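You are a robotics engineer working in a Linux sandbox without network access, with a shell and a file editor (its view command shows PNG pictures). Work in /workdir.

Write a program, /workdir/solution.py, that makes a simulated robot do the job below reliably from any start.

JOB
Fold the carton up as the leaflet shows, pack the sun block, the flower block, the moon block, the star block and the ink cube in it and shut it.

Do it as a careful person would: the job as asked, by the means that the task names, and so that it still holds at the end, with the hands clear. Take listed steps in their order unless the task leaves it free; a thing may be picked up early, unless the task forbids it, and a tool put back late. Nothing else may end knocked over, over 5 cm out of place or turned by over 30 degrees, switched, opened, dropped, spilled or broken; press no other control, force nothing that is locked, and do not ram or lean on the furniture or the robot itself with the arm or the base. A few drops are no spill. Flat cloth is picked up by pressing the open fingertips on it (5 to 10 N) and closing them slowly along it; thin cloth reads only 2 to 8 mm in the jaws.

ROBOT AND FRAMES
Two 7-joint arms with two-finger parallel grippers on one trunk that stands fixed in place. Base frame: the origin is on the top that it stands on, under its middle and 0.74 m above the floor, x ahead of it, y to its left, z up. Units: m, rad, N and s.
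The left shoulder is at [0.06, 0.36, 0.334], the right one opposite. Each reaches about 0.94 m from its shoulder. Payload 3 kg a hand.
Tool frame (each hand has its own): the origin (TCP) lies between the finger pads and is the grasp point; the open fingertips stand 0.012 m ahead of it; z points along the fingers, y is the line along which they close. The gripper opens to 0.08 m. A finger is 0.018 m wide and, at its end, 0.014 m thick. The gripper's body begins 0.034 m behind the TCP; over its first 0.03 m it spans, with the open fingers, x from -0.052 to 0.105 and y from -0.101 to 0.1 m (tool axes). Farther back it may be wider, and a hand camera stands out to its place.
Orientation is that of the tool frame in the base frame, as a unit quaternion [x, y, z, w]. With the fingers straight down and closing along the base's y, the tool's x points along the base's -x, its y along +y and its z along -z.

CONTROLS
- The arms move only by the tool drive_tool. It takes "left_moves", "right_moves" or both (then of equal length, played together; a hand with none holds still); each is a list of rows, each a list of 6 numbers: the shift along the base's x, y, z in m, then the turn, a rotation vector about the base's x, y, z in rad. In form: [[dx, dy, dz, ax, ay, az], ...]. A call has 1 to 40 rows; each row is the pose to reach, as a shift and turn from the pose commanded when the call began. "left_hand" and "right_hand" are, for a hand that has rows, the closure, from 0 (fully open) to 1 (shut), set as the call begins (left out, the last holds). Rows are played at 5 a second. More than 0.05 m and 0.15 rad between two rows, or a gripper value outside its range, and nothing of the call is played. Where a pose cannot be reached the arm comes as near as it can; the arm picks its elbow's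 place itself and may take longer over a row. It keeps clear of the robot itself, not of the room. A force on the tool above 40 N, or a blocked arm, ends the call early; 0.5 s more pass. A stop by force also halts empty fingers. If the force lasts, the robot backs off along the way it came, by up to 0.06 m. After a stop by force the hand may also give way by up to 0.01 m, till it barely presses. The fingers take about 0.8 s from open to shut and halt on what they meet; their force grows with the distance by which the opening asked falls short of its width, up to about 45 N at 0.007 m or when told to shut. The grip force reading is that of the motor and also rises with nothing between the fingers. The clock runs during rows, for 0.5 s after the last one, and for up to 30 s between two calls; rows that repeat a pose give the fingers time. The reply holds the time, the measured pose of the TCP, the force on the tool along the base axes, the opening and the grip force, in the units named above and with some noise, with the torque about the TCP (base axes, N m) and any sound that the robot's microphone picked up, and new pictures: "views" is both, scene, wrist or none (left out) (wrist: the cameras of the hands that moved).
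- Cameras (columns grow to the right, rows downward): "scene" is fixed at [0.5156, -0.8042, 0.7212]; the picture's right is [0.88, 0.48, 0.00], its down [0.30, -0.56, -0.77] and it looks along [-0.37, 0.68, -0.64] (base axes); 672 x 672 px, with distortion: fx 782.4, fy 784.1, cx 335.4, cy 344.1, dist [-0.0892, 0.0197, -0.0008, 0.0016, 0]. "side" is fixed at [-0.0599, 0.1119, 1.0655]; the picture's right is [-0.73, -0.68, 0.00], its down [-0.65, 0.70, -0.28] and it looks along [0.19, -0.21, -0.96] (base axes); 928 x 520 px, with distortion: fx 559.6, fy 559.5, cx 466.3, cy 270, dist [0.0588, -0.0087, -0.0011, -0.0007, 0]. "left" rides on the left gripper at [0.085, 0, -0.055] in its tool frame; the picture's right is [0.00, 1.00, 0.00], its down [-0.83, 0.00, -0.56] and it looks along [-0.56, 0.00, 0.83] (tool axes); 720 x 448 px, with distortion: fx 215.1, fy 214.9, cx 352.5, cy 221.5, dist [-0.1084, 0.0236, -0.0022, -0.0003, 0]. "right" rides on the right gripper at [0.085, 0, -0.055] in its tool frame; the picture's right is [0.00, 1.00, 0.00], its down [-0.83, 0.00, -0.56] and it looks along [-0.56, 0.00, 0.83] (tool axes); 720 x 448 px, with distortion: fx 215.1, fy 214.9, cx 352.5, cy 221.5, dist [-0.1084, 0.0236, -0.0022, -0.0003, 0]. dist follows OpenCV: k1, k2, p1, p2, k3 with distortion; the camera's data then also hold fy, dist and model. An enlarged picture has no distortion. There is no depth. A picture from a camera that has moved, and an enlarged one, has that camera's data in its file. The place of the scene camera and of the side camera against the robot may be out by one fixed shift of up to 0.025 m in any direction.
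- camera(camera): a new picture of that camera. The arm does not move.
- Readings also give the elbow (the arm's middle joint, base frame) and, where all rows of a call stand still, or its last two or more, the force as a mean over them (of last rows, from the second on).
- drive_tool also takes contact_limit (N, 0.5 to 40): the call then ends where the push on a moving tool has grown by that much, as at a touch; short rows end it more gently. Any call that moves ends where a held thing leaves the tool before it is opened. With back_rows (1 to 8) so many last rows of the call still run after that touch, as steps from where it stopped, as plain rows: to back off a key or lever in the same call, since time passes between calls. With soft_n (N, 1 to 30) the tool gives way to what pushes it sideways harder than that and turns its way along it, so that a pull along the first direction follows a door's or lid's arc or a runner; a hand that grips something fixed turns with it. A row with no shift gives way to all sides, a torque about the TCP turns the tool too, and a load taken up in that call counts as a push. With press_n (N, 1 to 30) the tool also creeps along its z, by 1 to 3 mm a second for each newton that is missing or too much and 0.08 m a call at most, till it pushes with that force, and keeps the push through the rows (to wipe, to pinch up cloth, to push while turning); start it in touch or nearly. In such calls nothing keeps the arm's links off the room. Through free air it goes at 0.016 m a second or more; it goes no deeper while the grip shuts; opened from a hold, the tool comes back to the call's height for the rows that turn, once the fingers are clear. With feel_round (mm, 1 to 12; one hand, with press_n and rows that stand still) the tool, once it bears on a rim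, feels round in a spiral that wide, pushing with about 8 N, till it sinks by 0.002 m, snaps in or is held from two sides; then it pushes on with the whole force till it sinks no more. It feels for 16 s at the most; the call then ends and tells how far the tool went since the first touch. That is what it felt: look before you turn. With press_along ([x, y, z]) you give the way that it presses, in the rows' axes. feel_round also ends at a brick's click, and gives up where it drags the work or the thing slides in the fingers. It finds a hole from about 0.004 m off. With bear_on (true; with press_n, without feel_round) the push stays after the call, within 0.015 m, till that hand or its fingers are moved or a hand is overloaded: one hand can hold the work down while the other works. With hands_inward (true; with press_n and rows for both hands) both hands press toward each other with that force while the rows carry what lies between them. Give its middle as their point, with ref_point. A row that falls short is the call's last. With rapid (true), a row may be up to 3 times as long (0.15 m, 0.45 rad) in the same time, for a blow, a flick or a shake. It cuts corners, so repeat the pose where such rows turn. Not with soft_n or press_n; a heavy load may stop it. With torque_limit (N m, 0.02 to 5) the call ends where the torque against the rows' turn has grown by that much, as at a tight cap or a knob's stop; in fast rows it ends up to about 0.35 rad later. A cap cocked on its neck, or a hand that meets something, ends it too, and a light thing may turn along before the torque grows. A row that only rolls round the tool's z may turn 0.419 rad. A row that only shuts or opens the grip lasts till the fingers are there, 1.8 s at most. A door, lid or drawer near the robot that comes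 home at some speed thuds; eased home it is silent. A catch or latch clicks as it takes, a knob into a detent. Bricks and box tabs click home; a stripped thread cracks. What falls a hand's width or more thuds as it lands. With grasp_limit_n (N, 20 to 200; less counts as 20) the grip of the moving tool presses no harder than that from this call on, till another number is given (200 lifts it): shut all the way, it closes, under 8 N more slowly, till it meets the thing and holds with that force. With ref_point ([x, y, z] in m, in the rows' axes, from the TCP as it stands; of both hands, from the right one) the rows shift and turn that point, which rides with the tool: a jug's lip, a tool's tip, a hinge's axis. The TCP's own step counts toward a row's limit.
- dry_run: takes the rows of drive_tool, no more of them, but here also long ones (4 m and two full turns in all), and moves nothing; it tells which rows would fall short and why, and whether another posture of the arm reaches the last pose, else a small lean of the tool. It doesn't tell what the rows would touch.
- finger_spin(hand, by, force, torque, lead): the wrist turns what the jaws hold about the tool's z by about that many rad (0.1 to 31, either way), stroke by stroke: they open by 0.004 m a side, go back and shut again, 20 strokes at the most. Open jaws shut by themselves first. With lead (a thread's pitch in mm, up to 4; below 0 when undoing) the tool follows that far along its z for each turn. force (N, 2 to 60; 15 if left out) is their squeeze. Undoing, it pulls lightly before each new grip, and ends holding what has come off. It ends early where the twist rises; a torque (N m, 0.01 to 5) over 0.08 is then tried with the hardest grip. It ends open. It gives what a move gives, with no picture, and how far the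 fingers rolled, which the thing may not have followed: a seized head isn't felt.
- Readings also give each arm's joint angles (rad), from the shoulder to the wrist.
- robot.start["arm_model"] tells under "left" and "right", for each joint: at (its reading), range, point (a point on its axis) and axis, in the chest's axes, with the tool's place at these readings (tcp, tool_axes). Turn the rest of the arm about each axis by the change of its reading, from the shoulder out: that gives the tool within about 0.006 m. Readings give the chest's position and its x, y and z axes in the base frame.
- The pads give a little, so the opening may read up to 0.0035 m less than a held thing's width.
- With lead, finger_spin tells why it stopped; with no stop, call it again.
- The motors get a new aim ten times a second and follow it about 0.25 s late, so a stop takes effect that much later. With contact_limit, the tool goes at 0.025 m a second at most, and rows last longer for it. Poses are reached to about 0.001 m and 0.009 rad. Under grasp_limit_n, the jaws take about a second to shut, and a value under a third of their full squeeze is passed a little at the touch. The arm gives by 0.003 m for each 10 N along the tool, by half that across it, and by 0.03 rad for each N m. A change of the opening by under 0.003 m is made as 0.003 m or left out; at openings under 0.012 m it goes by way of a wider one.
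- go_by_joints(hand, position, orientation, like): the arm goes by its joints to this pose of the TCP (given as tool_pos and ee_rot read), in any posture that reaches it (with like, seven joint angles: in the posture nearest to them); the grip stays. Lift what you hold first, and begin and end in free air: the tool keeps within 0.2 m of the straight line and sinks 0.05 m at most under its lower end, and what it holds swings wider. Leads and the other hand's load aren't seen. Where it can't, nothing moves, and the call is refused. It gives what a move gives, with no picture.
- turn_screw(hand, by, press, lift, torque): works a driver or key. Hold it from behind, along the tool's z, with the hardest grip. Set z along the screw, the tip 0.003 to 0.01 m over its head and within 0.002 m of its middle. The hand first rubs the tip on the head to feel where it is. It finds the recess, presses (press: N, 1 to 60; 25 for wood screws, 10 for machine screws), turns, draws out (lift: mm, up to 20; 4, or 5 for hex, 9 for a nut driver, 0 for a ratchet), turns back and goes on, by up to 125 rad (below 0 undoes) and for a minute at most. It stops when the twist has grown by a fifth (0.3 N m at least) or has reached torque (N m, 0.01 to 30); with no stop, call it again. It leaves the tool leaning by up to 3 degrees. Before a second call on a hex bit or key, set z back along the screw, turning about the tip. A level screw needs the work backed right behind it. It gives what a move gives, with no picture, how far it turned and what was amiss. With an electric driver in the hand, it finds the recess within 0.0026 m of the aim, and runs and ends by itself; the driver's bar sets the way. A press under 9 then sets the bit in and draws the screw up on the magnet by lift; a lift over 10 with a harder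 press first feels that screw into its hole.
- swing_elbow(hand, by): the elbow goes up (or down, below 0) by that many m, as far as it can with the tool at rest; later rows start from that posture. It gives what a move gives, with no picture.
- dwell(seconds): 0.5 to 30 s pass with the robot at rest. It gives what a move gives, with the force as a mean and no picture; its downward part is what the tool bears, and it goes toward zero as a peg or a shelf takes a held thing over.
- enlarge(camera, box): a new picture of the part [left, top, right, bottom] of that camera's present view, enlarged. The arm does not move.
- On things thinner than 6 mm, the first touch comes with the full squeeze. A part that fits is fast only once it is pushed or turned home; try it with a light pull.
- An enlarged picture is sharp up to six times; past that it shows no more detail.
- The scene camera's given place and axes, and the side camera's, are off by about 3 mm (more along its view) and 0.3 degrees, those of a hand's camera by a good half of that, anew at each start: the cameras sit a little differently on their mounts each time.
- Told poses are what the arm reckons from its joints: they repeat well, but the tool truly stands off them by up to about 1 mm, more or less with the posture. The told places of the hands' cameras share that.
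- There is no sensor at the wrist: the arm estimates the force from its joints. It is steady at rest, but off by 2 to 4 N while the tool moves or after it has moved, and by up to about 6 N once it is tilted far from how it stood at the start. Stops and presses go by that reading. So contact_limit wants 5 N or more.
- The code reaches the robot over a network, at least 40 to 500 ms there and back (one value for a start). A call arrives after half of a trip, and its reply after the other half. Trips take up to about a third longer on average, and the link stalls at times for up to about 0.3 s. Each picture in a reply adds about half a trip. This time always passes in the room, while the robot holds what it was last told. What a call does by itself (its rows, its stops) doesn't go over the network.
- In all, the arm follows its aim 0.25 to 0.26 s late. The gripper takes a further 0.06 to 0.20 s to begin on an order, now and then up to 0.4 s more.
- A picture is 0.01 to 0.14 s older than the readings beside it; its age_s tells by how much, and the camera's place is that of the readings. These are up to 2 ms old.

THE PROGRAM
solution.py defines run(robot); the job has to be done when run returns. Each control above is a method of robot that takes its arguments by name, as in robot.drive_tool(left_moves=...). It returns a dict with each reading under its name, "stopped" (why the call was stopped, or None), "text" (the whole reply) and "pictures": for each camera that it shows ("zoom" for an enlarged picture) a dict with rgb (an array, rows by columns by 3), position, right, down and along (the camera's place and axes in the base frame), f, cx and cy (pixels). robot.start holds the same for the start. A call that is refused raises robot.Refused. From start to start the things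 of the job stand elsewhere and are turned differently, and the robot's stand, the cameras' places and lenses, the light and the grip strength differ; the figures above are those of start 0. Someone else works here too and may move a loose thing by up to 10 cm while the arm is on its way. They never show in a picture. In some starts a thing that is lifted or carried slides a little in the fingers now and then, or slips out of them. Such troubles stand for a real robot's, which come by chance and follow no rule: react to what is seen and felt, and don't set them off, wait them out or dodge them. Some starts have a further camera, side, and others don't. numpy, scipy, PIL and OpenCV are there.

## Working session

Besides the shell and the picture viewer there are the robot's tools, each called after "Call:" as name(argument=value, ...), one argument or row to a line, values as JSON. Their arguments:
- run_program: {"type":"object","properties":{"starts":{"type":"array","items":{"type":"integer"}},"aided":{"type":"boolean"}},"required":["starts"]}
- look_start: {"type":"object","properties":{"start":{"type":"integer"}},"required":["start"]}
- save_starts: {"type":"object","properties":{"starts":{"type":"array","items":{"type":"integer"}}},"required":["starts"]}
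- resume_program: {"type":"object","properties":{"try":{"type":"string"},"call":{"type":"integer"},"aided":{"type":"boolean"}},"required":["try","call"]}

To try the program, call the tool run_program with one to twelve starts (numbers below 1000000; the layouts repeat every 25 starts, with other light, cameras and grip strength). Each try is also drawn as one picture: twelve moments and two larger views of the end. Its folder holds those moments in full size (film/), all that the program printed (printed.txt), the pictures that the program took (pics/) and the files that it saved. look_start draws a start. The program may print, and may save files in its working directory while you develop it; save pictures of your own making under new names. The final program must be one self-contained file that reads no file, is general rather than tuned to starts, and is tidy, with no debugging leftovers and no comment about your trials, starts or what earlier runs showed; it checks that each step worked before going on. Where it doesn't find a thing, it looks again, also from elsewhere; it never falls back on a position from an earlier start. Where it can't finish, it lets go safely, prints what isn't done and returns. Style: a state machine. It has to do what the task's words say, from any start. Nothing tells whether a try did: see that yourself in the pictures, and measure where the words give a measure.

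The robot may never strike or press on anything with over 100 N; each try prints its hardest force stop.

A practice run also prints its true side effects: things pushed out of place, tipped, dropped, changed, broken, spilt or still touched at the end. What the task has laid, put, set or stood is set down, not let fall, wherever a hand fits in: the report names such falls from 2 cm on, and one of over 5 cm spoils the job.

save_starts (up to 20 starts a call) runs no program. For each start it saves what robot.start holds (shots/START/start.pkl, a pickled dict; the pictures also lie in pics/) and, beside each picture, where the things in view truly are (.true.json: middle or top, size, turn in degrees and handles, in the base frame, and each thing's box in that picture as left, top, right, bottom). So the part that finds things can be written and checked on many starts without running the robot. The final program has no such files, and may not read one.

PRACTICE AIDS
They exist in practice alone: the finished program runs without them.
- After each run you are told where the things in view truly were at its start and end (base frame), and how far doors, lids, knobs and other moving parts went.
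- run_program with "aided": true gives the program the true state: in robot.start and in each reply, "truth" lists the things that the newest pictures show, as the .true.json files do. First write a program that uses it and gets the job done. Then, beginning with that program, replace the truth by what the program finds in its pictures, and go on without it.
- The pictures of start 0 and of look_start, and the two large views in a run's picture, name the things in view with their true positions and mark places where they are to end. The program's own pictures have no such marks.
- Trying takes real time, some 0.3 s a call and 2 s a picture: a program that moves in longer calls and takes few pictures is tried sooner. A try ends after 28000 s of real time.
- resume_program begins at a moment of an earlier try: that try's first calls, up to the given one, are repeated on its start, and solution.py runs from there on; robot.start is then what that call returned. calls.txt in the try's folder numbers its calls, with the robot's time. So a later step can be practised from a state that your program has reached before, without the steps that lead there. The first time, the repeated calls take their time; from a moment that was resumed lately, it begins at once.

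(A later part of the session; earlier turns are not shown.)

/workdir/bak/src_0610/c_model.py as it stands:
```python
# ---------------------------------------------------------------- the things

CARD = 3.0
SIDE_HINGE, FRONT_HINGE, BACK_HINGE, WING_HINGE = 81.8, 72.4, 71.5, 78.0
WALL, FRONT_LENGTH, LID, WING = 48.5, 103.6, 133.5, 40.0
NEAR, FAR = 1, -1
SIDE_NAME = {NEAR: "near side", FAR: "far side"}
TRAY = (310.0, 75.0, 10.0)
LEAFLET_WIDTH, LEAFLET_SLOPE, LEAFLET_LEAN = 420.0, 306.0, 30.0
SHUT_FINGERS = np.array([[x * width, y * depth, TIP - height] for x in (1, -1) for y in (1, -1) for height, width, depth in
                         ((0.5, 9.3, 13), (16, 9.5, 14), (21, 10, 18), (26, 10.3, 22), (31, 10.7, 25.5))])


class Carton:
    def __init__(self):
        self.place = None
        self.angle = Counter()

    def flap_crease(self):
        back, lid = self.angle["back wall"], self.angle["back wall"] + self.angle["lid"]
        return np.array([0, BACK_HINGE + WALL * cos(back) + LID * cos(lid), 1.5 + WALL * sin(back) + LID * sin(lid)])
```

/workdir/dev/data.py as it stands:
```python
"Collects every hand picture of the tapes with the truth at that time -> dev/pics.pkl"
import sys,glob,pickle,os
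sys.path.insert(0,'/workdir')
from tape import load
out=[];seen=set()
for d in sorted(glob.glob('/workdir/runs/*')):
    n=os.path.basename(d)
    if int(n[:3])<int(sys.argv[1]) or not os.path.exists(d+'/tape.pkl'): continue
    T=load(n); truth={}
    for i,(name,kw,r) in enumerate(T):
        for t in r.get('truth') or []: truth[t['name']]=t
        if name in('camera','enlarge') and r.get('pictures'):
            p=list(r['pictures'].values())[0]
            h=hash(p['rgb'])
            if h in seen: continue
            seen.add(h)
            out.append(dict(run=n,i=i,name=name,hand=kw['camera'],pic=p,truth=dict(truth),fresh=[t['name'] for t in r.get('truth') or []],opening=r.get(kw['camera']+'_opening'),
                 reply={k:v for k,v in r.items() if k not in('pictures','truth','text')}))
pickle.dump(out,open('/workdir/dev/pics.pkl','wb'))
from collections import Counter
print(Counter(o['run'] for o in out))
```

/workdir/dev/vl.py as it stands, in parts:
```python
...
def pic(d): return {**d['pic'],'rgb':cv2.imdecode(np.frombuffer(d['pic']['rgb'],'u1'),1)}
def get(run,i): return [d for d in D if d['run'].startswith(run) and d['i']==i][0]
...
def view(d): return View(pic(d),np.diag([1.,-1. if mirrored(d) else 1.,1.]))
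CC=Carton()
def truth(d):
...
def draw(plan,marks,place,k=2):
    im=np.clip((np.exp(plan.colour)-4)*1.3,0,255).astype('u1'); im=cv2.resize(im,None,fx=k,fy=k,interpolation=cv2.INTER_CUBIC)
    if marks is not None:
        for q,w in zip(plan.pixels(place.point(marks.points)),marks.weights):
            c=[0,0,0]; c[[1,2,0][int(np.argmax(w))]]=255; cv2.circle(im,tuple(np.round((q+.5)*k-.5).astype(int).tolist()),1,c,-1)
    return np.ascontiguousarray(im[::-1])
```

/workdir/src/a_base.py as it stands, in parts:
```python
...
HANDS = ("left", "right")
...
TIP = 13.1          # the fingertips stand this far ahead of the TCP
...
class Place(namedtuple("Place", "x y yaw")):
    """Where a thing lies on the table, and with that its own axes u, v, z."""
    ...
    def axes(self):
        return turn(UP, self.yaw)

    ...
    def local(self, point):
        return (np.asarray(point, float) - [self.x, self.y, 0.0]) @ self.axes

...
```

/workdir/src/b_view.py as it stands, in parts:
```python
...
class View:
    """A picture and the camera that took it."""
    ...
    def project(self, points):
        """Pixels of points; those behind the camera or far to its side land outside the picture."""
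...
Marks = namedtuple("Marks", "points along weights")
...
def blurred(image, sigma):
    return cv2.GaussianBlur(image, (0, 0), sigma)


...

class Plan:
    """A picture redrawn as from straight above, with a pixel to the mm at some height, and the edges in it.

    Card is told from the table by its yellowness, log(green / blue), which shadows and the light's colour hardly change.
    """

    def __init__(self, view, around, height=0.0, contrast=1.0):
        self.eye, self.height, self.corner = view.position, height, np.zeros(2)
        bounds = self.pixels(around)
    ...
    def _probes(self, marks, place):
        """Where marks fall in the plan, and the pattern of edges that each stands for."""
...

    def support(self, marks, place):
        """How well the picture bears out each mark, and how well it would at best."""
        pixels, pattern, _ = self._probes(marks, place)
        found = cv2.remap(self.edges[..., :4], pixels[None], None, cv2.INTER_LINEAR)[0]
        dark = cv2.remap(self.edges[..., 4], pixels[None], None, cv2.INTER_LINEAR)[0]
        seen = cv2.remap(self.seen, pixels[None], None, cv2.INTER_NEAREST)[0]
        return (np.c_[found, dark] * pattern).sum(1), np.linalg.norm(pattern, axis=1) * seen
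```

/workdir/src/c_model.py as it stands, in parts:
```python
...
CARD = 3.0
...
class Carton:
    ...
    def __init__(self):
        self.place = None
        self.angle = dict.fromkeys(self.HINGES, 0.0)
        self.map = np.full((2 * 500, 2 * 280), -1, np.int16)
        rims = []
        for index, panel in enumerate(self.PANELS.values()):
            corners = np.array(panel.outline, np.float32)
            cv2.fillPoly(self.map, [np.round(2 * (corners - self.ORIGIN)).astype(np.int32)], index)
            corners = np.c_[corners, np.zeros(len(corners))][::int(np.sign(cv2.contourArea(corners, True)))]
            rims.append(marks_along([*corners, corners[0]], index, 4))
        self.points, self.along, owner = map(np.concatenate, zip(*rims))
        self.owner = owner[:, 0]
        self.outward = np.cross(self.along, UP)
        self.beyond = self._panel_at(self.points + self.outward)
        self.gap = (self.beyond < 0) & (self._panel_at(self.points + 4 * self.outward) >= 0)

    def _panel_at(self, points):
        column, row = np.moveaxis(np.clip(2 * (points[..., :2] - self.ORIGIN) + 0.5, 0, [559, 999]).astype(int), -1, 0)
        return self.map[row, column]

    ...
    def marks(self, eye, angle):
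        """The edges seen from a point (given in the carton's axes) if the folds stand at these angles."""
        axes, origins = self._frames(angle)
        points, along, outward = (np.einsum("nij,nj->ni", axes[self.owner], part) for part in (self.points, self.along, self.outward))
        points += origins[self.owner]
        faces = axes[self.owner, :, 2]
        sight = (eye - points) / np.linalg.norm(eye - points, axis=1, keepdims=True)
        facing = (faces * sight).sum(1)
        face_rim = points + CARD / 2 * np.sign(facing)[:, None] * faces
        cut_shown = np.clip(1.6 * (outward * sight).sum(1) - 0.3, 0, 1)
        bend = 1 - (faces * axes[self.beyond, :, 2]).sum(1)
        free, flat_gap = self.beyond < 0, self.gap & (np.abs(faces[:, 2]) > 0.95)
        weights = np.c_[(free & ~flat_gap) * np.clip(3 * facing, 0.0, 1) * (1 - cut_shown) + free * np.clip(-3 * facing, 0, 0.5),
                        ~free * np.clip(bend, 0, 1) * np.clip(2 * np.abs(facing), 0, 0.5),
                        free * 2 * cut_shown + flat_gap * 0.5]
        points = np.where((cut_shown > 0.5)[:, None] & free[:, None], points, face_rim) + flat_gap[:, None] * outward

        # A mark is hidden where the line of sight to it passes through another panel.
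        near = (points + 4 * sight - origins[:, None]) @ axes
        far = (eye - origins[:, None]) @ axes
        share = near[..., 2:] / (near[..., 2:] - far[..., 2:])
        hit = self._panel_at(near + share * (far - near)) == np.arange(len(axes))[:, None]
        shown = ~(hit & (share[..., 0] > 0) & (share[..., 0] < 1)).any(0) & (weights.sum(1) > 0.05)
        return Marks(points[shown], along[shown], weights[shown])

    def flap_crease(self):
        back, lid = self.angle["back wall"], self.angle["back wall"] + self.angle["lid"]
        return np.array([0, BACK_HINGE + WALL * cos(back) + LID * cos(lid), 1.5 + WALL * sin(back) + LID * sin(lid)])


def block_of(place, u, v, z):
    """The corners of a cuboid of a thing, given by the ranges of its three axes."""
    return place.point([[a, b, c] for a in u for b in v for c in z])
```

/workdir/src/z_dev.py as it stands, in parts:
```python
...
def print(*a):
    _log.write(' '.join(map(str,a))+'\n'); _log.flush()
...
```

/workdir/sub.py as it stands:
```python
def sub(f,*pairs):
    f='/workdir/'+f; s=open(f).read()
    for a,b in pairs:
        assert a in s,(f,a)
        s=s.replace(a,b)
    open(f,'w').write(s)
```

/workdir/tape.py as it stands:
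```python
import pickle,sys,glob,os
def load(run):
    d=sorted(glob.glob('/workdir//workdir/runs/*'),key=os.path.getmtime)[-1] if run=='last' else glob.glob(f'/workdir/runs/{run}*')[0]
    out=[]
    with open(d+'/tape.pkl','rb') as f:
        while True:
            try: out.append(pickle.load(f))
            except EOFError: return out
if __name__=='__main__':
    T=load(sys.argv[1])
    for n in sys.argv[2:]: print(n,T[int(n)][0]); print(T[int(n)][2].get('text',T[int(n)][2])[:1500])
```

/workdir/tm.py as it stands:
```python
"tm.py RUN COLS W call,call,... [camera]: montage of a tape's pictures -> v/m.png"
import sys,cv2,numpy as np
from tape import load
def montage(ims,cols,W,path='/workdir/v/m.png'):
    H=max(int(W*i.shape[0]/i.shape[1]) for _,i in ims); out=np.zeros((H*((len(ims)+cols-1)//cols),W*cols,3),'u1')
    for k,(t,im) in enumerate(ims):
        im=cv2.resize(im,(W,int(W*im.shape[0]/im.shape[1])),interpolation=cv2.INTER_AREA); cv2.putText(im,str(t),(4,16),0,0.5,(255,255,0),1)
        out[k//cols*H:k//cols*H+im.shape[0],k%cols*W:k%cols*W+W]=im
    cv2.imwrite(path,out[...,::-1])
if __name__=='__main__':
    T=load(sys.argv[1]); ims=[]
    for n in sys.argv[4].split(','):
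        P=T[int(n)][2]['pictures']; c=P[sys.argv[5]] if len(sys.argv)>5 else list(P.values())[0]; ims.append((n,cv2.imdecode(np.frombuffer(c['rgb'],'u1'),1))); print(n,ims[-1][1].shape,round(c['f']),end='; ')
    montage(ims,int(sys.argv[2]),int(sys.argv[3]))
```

View /workdir/v/m.png

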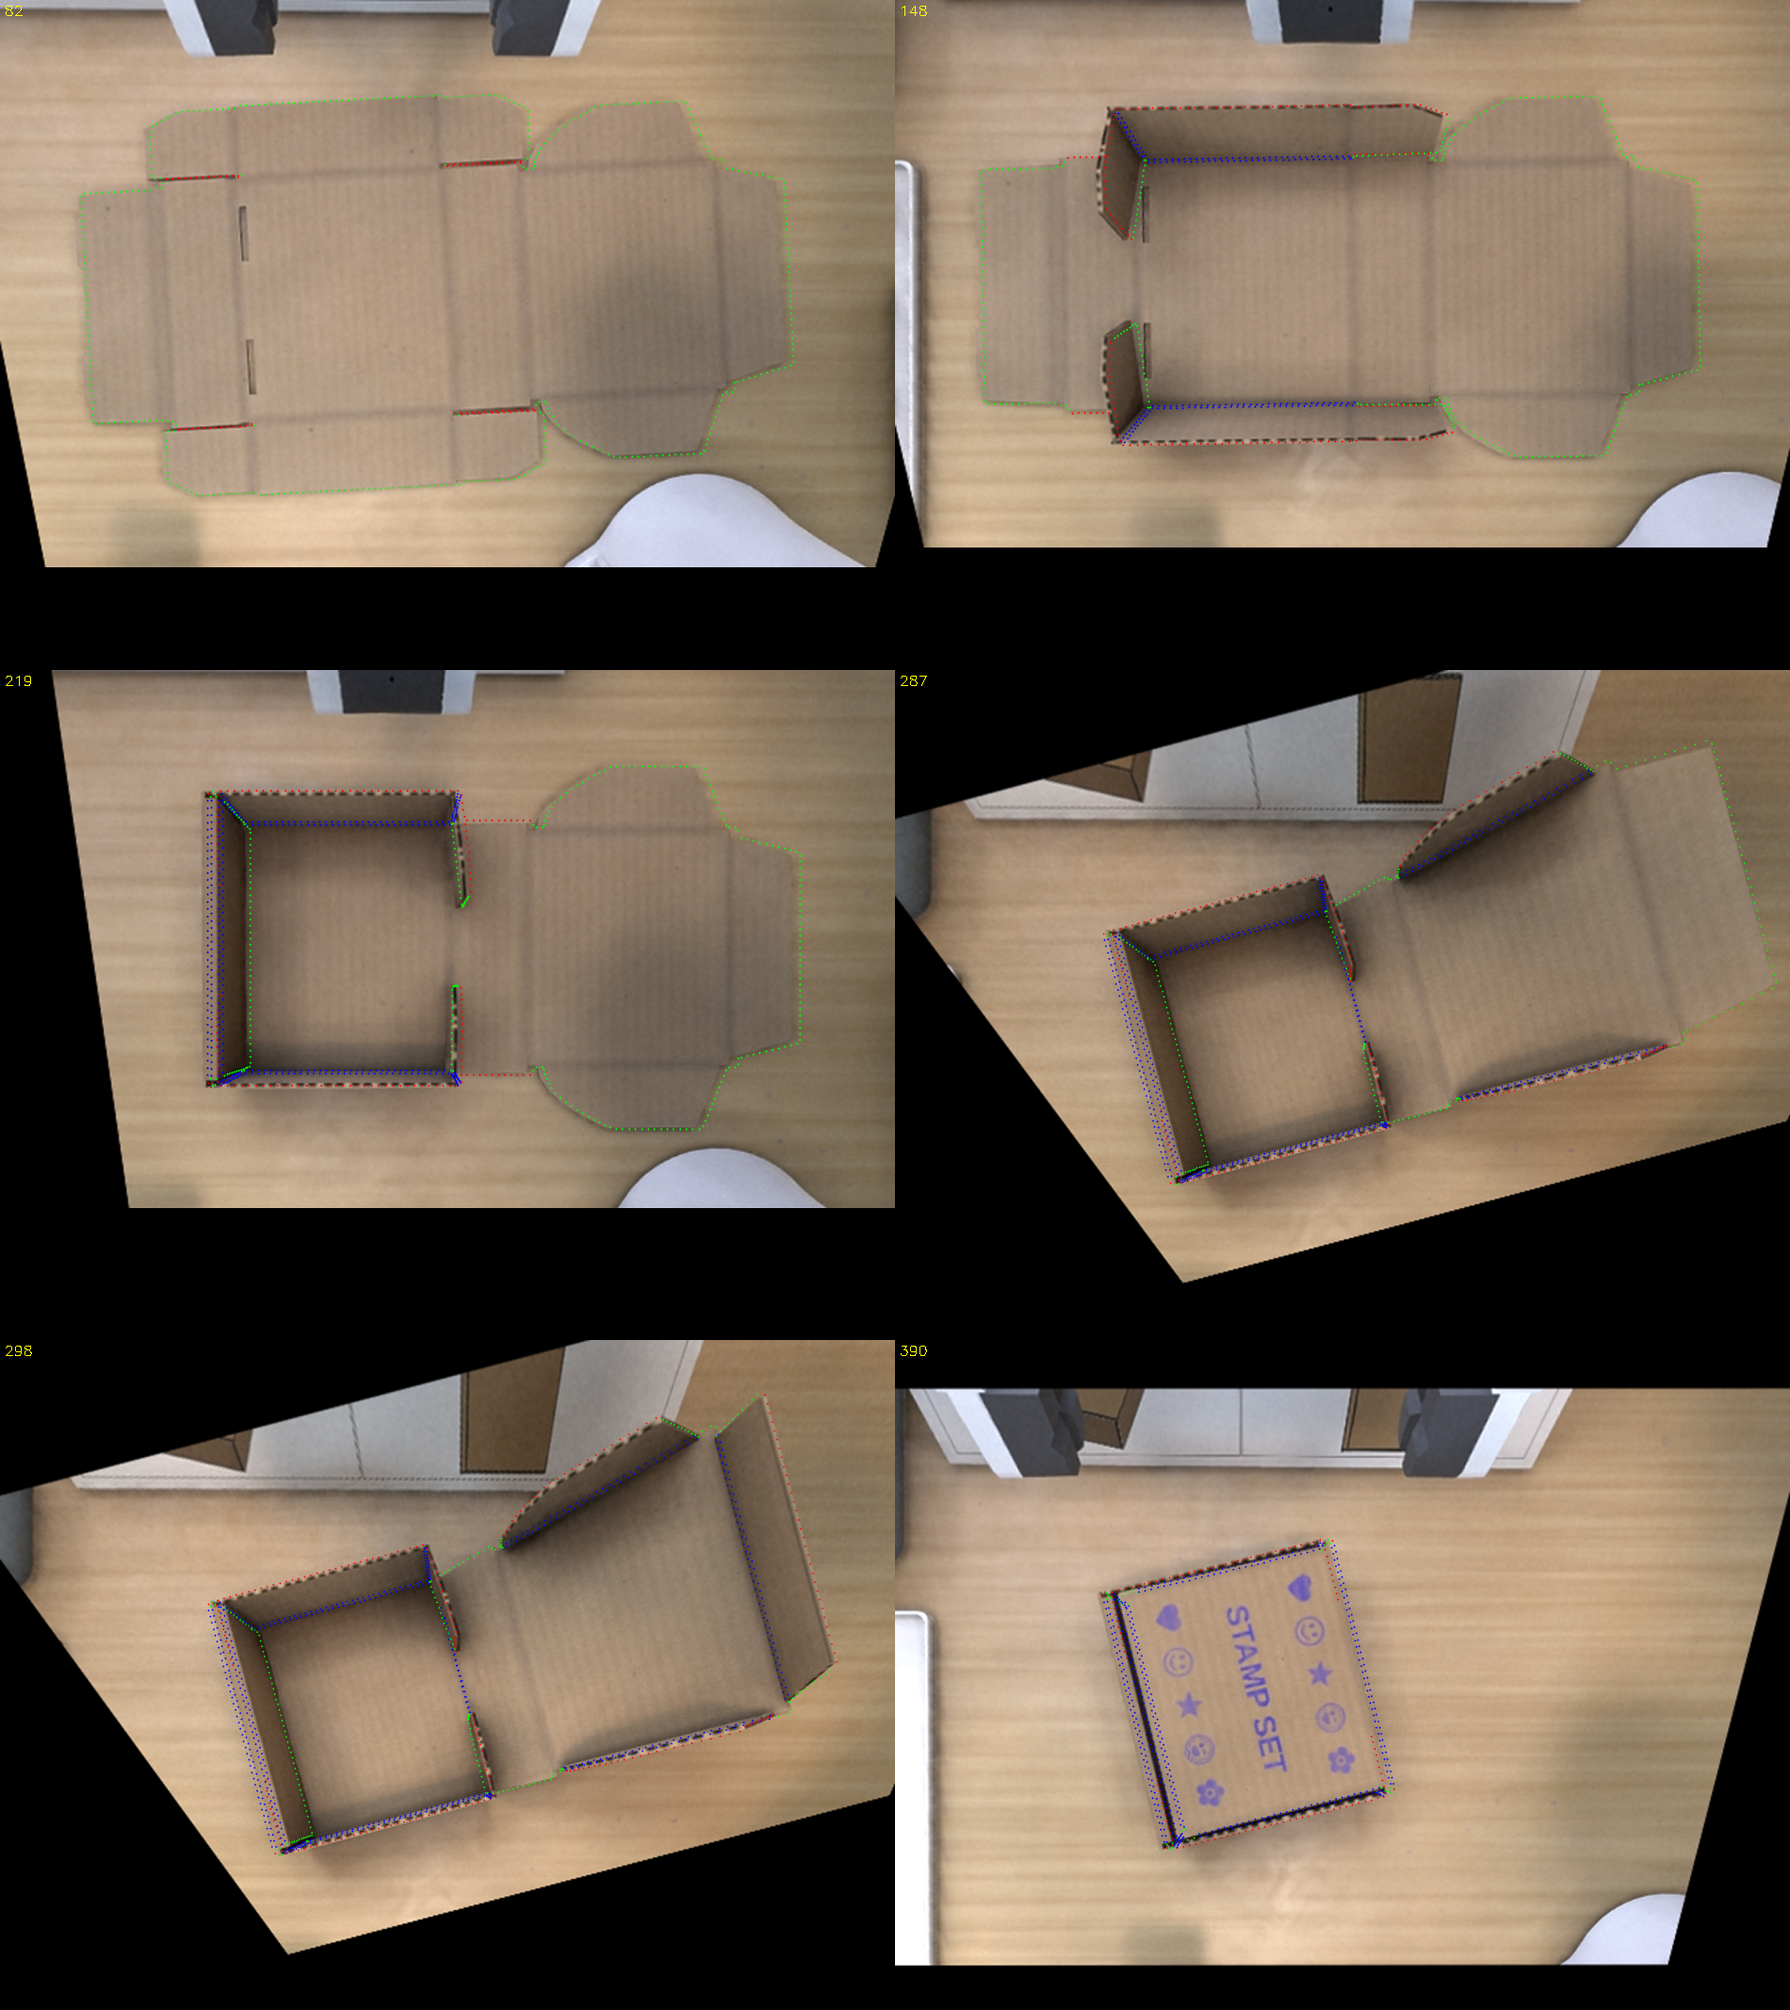

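```bash
cd /workdir; python3 - <<'E'
from sub import sub
s=open('src/b_view.py').read()
i=s.index('    def support(self, marks, place):')
s=s[:i]+'''    def support(self, marks, place):
        """How well the picture bears out each mark, and how well it would at best."""
        pixels, pattern, _ = self._probes(marks, place)
        found = sampled(self.edges, pixels)
        return (found * pattern).sum(1), np.linalg.norm(pattern, axis=1) * sampled(self.seen, pixels)

    def score(self, marks, place):
        found, best = self.support(marks, place)
        return found.sum() - 0.1 * best.sum()

    def quality(self, marks, place):
        found, best = self.support(marks, place)
        return found.sum() / max(best.sum(), 0.6 * np.linalg.norm(marks.weights, axis=1).sum())

    def search(self, marks, guess, reach, swing, step=4.0):
        """The place that suits the marks best within `reach` (one value, or x and y) and `swing` degrees of a guess."""
        few = Marks(*(part[::1 + len(marks.points) // 160] for part in marks))
        coarse = np.pad(blurred(self.edges, 0.55 * step), ((1, 1), (1, 1), (0, 0)))
        rows, columns = coarse.shape[:2]
        shifts = [np.arange(-(span // step), span // step + 1, dtype=np.float32) * step for span in np.broadcast_to(reach, 2)]
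        lever = np.linalg.norm(few.points[:, :2], axis=1).mean()
        tried = []
        for yaw in guess.yaw + np.linspace(-swing, swing, 1 + 2 * int(np.radians(swing) * lever / step + 1)):
            pixels, pattern, scale = self._probes(few, guess._replace(yaw=yaw))
            column, row = (np.clip(pixels[:, [axis]] + scale * shifts[axis] + 1.5, 0, size - 1).astype(np.int32)
                           for axis, size in enumerate((columns, rows)))
            found = coarse.reshape(rows * columns, -1).take(row[:, :, None] * columns + column[:, None, :], axis=0)
            scores = (found.reshape(len(pixels), -1, found.shape[-1]) @ pattern[:, :, None]).sum(0).reshape(found.shape[1:3])
            j, i = np.unravel_index(scores.argmax(), scores.shape)
            tried.append((scores.max(), Place(guess.x + shifts[0][i], guess.y + shifts[1][j], yaw)))
        return max((self.refine(marks, place, step / 2) for _, place in sorted(tried)[-5:]), key=lambda place: self.score(marks, place))

    def refine(self, marks, place, step=1.0):
        lever = np.radians(np.linalg.norm(marks.points[:, :2], axis=1).mean())
        return Place(*climbed(lambda values: self.score(marks, Place(*values)), place, np.diag([step, step, step / lever])))


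'''
s=s.replace('''class Plan:''','''def sampled(image, pixels):
    """The values of an image between its pixels; beyond its rim they are those of the rim."""
    pixels = np.clip(pixels, 0, np.array(image.shape[1::-1]) - 1.001)
    (column, row), (x, y) = pixels.astype(int).T, (pixels % 1).T.reshape(2, -1, *[1] * (image.ndim - 2))
    return ((1 - y) * ((1 - x) * image[row, column] + x * image[row, column + 1])
            + y * ((1 - x) * image[row + 1, column] + x * image[row + 1, column + 1]))


def climbed(score, values, steps, halvings=2):
    """Goes uphill by the given steps, and then by smaller ones."""
    values = np.array(values, float)
    best = score(values)
    for size in 0.5 ** np.arange(halvings + 1):
        moved = True
        while moved:
            moved = False
            for step in np.r_[steps, -steps] * size:
                new = score(values + step)
                if new > best:
                    values, best, moved = values + step, new, True
    return values


class Plan:''')
open('src/b_view.py','w').write(s)
s=open('src/c_model.py').read()
i=s.index("        face_rim = points"); j=s.index("    def flap_crease")
s=s[:i]+'''        inner, free = np.sign(facing), self.beyond < 0
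        bend = np.arccos(np.clip((faces * axes[self.beyond, :, 2]).sum(1), -1, 1)) * ~free
        crease = ~free & (bend < 0.7) & (facing > 0)
        gap = self.gap & ((faces * axes[self.opposite, :, 2]).sum(1) > 0.95)
        cut = np.clip(1.6 * (outward * sight).sum(1) - 0.3, 0, 1) * (free & ~gap)
        fluted = np.abs(self.along[:, 1]) > 0.3

        step = np.where(facing > 0, np.minimum(3 * facing, 1) * (1 - cut * fluted), np.minimum(-3 * facing, 0.5)) * (free & ~gap)
        edge = np.minimum(2 * np.abs(facing), 0.5) * np.minimum(bend, 1) * np.where(facing > 0, 0.4, 1) + 0.7 * cut * ~fluted
        weights = np.c_[step - 0.4 * crease, edge, 2 * cut * fluted + 0.5 * gap]
        outset = gap - 2.2 * crease - inner * CARD / 2 * np.tan(np.minimum(bend, 1.8) / 2)
        points += outset[:, None] * outward + (CARD / 2 * inner * ~((cut > 0.4) & fluted))[:, None] * faces

        # A mark is hidden where the line of sight to it passes through another panel.
        near = (points + sight - origins[:, None]) @ axes
        far = (eye - origins[:, None]) @ axes
        share = near[..., 2:] / (near[..., 2:] - far[..., 2:])
        others = np.where(np.arange(len(axes))[:, None] == self.owner, -2, np.arange(len(axes))[:, None])
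        hidden = (self._panel_at(near + share * (far - near)) == others) & (share[..., 0] > 0) & (share[..., 0] < 1)
        shown = ~hidden.any(0) & (np.abs(weights).sum(1) > 0.05)
        self.shown = shown
        return Marks(points[shown], along[shown], weights[shown])

'''+s[j:]
s=s.replace("        self.gap = (self.beyond < 0) & (self._panel_at(self.points + 4 * self.outward) >= 0)","        self.opposite = self._panel_at(self.points + 4 * self.outward)\n        self.gap = (self.beyond < 0) & (self.opposite >= 0)")
open('src/c_model.py','w').write(s)
E
cat > dev/t1.py <<'E'
import sys,time; sys.path.insert(0,'/workdir/dev')
from vl import *
ims=[]
for i in (82,148,219,287,298,390):
    d=get('076_start120',i); p,A=truth(d); v=view(d)
    t=time.time(); P=Plan(v,block_of(p,(-150,150),(-190,310),(0,50))); t1=time.time()
    M=CC.marks(p.local(v.position),A); t2=time.time(); q=P.search(M,Place(p.x+50,p.y-70,p.yaw+8),110,20); t3=time.time()
    print(i,len(M.points),np.array(q)-p,P.quality(M,p),P.quality(M,q),t1-t,t2-t1,t3-t2)
    ims.append((i,np.ascontiguousarray(np.rot90(draw(P,M,q)))))
montage(ims,2,950)
E
python3 dev/t1.py
```

```text
82 1303 [0.5 4.5 0.1] 0.166461973444018 0.3330584207952562 0.0706033706665039 0.0026476383209228516 0.22261381149291992
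148 1269 [ 0.5  3.5 -0.3] 0.14099533158754873 0.24329349719456997 0.0528569221496582 0.002530813217163086 0.20885729789733887
219 1047 [0.5 4.  0. ] 0.13496259488037424 0.3852539730341504 0.036864519119262695 0.0024406909942626953 0.24473190307617188
287 985 [ 1.5 -1.   0.1] 0.1783076861347537 0.252272517664449 0.08394122123718262 0.00255584716796875 0.21125507354736328
298 986 [ 1.5 -2.   0.3] 0.1450988974819519 0.3144982075796603 0.06800031661987305 0.0024628639221191406 0.19541287422180176
390 406 [2.  3.  0.3] 0.29940915947613256 0.40062755664457517 0.056539058685302734 0.002416849136352539 0.1071176528930664
```

View /workdir/v/m.png

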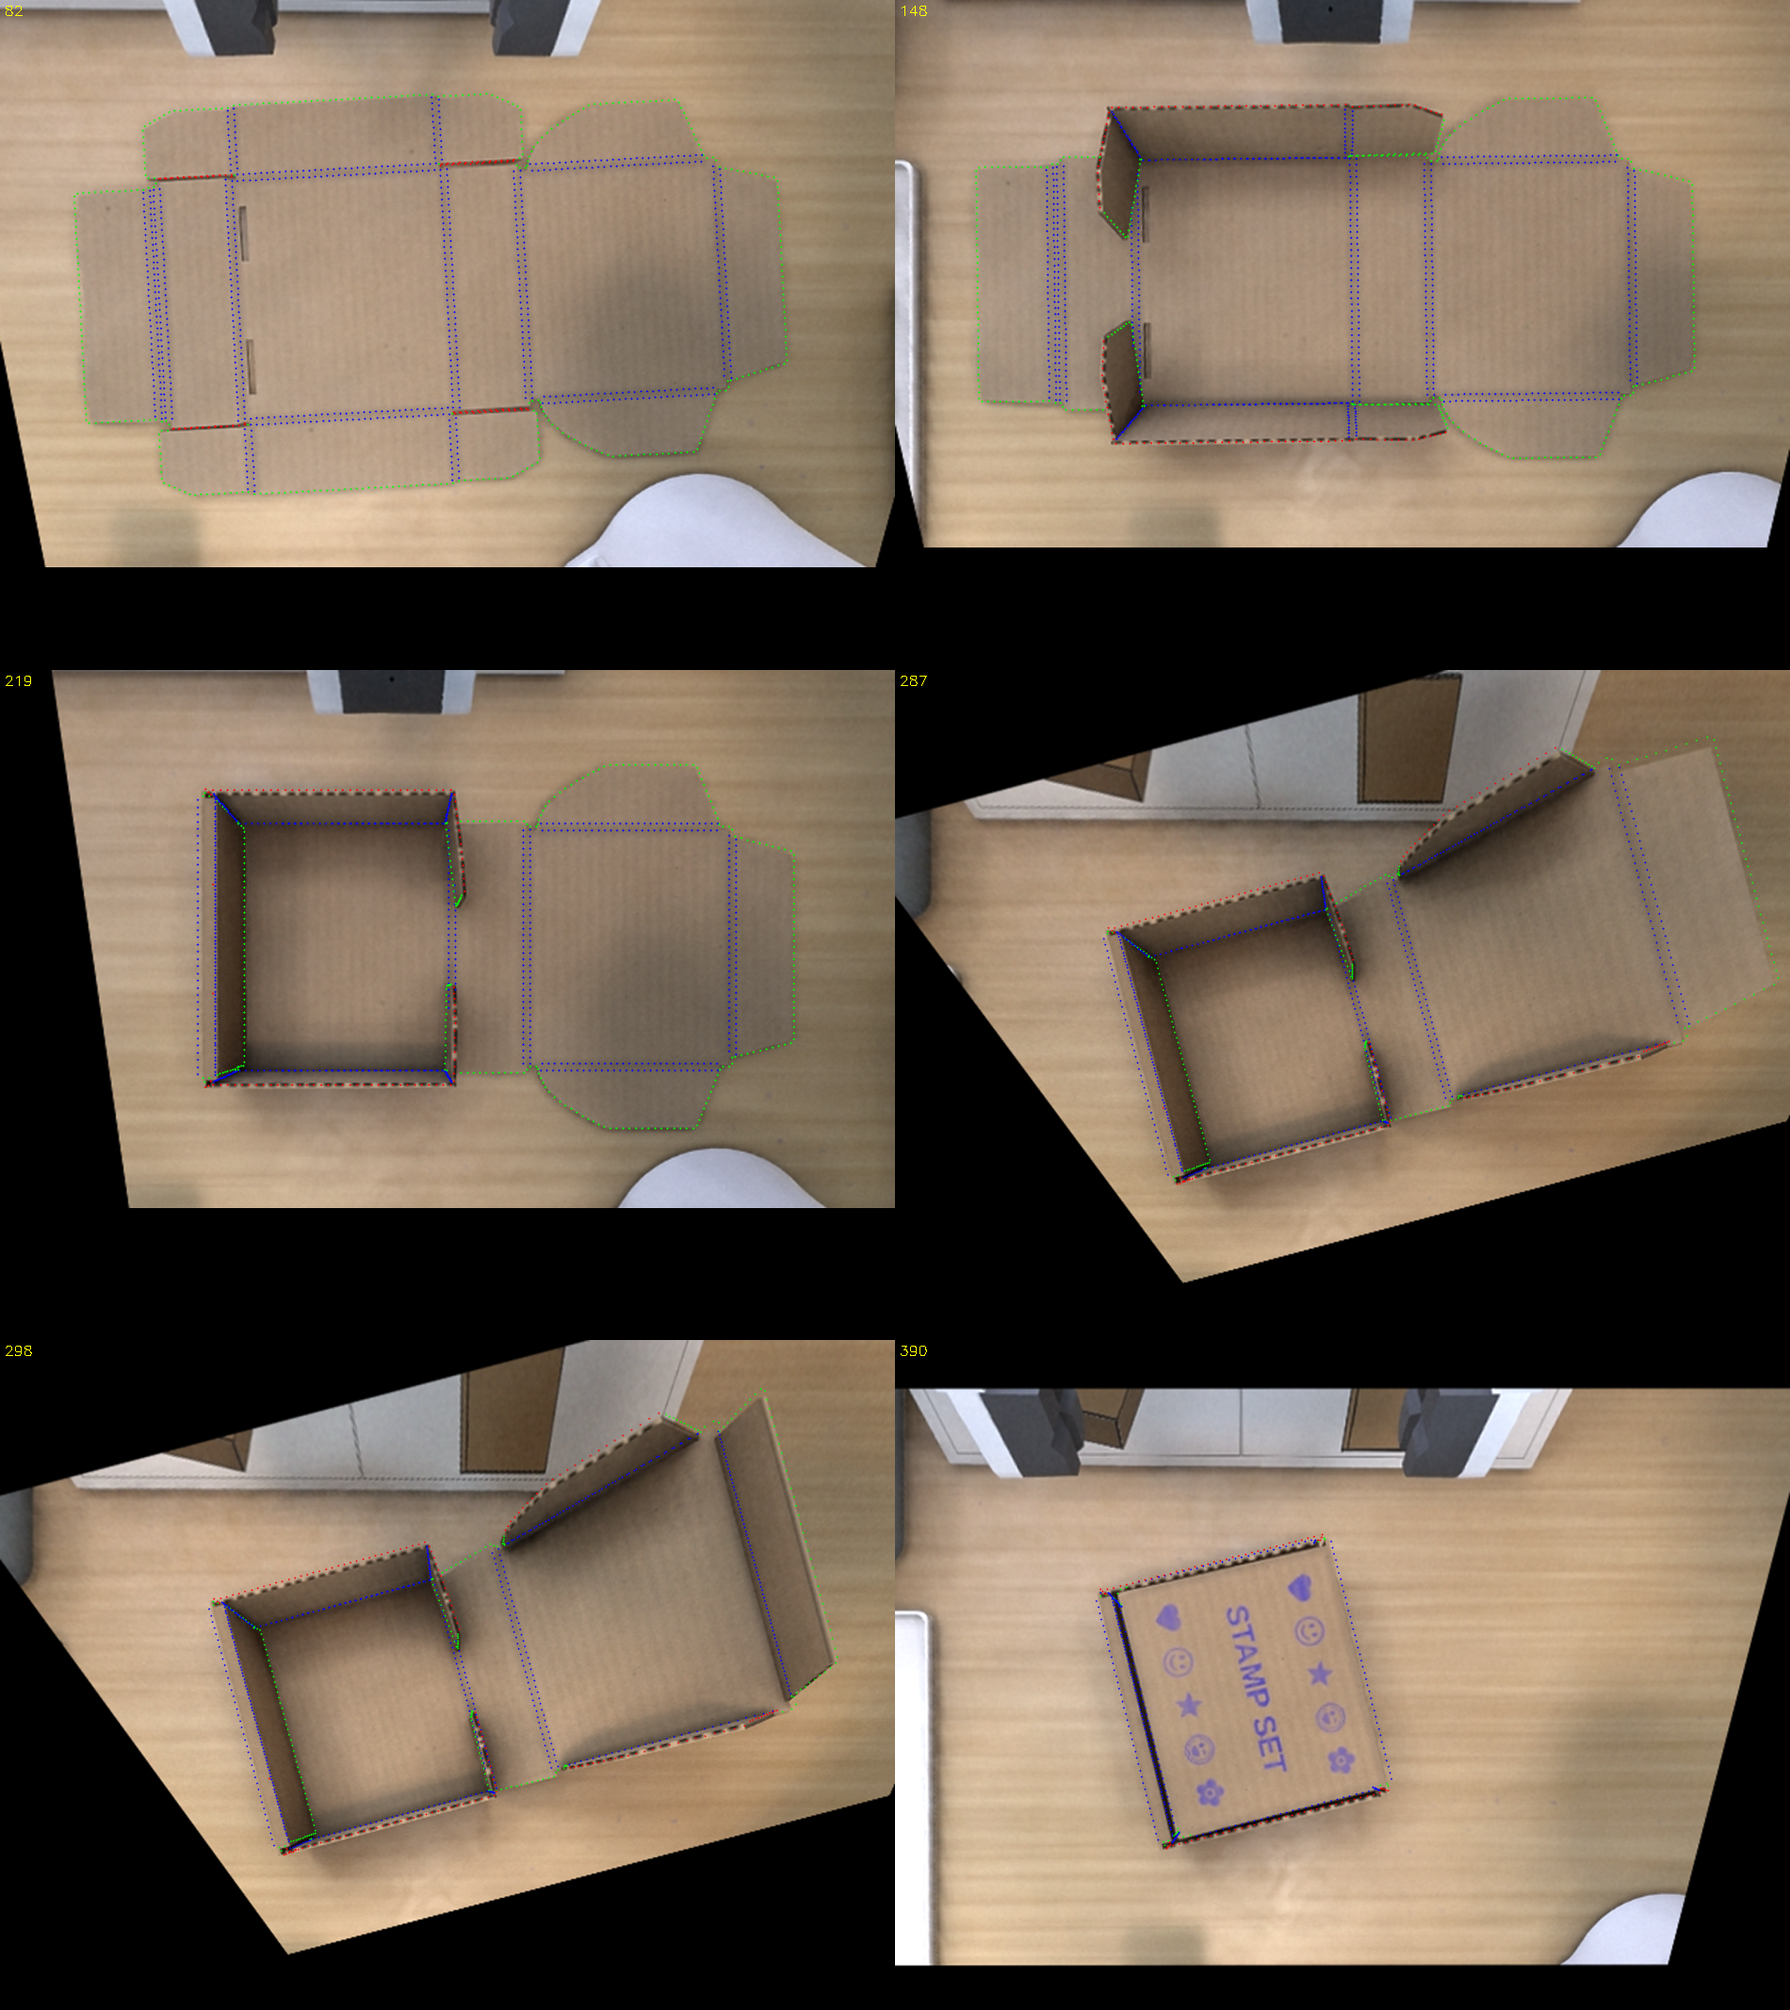

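```bash
cd /workdir; cat > dev/t2.py <<'E'
import sys,time,glob; sys.path.insert(0,'/workdir/dev')
from vl import *
def toolplan(p,r,hand,k=4,z=TIP):
    R=Rotation.from_quat(r[hand+'_ee_rot']).as_matrix(); t=np.array(r[hand+'_tool_pos'])*1000
    v=View(p,np.eye(3)); 
    y,x=np.meshgrid(np.arange(-70,70,1/k),np.arange(25,-25,-1/k))
    pts=np.dstack([x,y,np.full_like(x,z)])@R.T+t
    return cv2.remap(v.rgb,v.project(pts).astype('f4'),None,cv2.INTER_CUBIC),(v.position-t)@R
if __name__=='__main__':
    ims=[]
    for s in (100,101,102,103,104,120):
        r=pickle.load(open(f'/workdir/shots/{s}/start.pkl','rb'))
        for h in HANDS:
            im,e=toolplan(r['pictures'][h],r,h); ims.append((f'{s}{h}',im)); print(e,end=' ')
    for run,i in (('076_start120',4),('076_start120',32),('076_start120',20)):
        d=get(run,i); ims.append((i,toolplan(pic(d),d['reply'],d['hand'])[0]))
    montage(ims,3,560)
E
python3 dev/t2.py
```

```text
[ 84.9   0.5 -54.5] [ 83.9   0.5 -54.9] [ 85.    0.7 -54.8] [ 84.    0.5 -55. ] [ 85.7  -0.3 -54.7] [ 85.4   0.9 -55. ] [ 85.6  -0.3 -54.9] [ 86.    0.5 -55.1] [ 84.4  -0.5 -55.1] [ 85.   -1.  -55.1] [ 84.8   0.4 -54.8] [ 84.1   0.2 -55.1] Traceback (most recent call last):
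  File "/workdir/dev/t2.py", line 16, in <module>
    d=get(run,i); ims.append((i,toolplan(pic(d),d['reply'],d['hand'])[0]))
                                ~~~~~~~~^^^^^^^^^^^^^^^^^^^^^^^^^^^^^
  File "/workdir/dev/t2.py", line 4, in toolplan
    R=Rotation.from_quat(r[hand+'_ee_rot']).as_matrix(); t=np.array(r[hand+'_tool_pos'])*1000
                         ~^^^^^^^^^^^^^^^^
KeyError: 'left_ee_rot'
```

View /workdir/v/m.png

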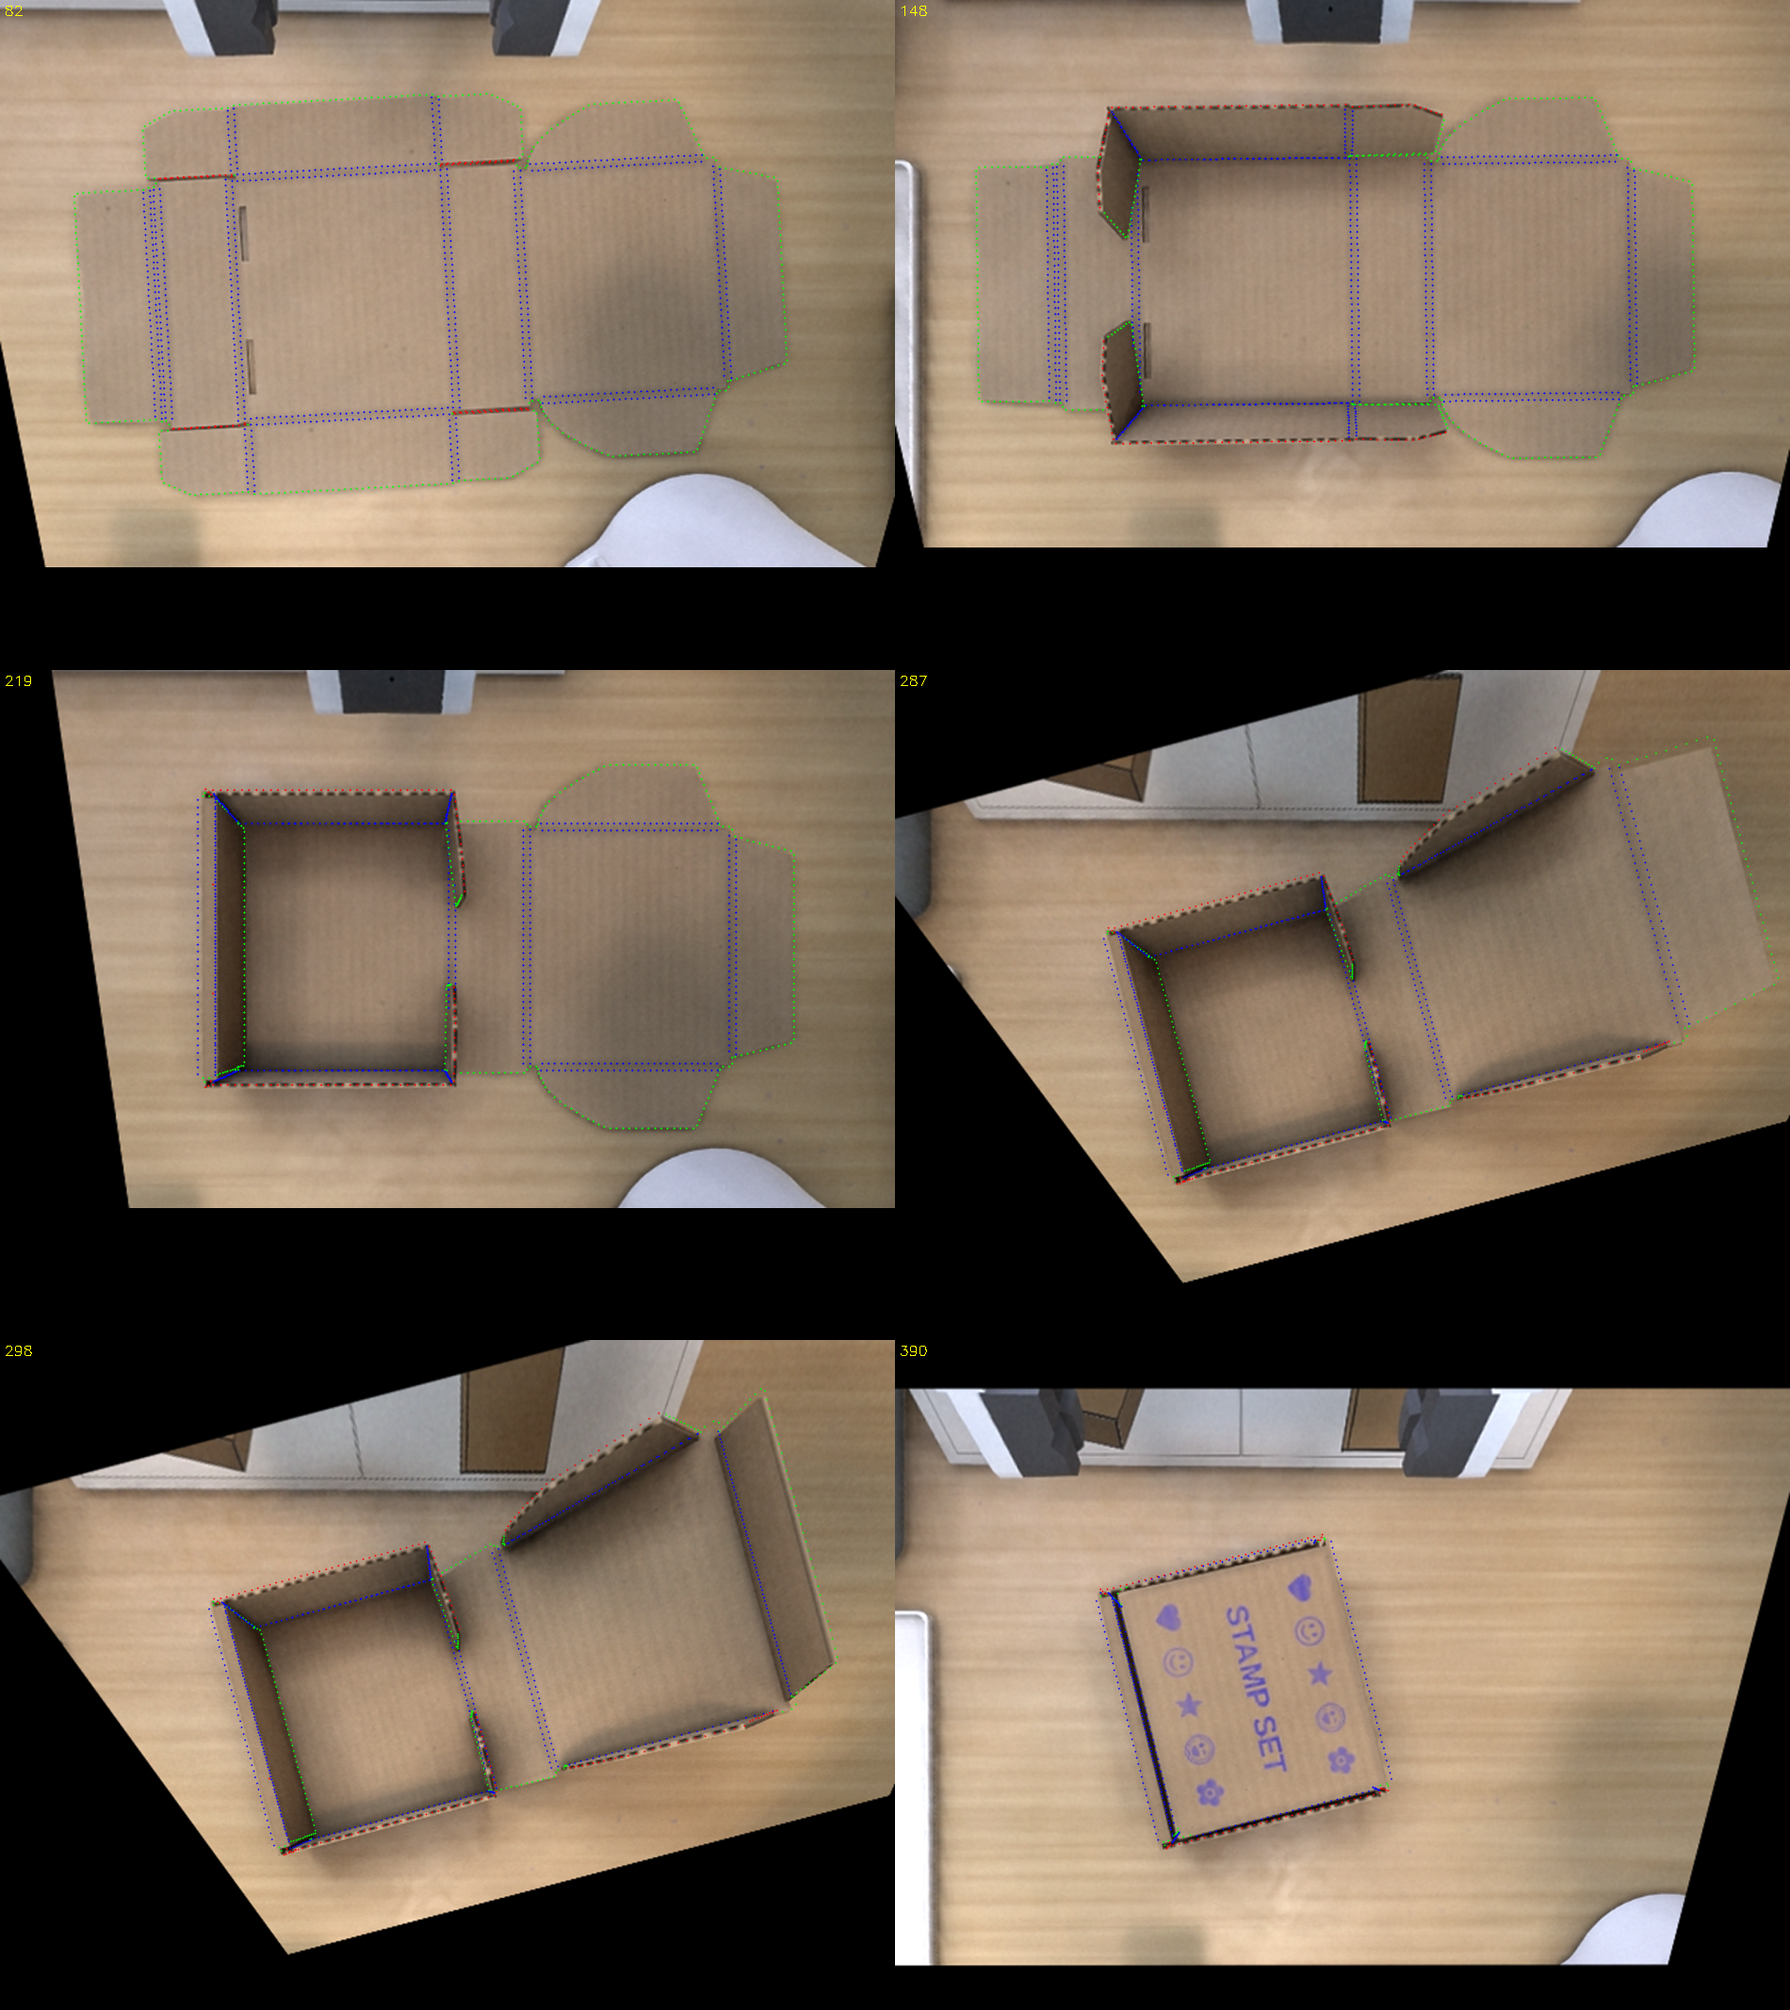

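```bash
cd /workdir; python3 - <<'E'
from sub import sub
sub('dev/data.py',("        for t in r.get('truth') or []: truth[t['name']]=t\n","        for t in r.get('truth') or []: truth[t['name']]=t\n        if 'left_ee_rot' in r: last=r\n"),("for k,v in r.items() if k not in","for k,v in last.items() if k not in"))
E
python3 dev/data.py 67 >/dev/null; python3 dev/t2.py && echo DONE
```

```text
[ 84.9   0.5 -54.5] [ 83.9   0.5 -54.9] [ 85.    0.7 -54.8] [ 84.    0.5 -55. ] [ 85.7  -0.3 -54.7] [ 85.4   0.9 -55. ] [ 85.6  -0.3 -54.9] [ 86.    0.5 -55.1] [ 84.4  -0.5 -55.1] [ 85.   -1.  -55.1] [ 84.8   0.4 -54.8] [ 84.1   0.2 -55.1] DONE
```

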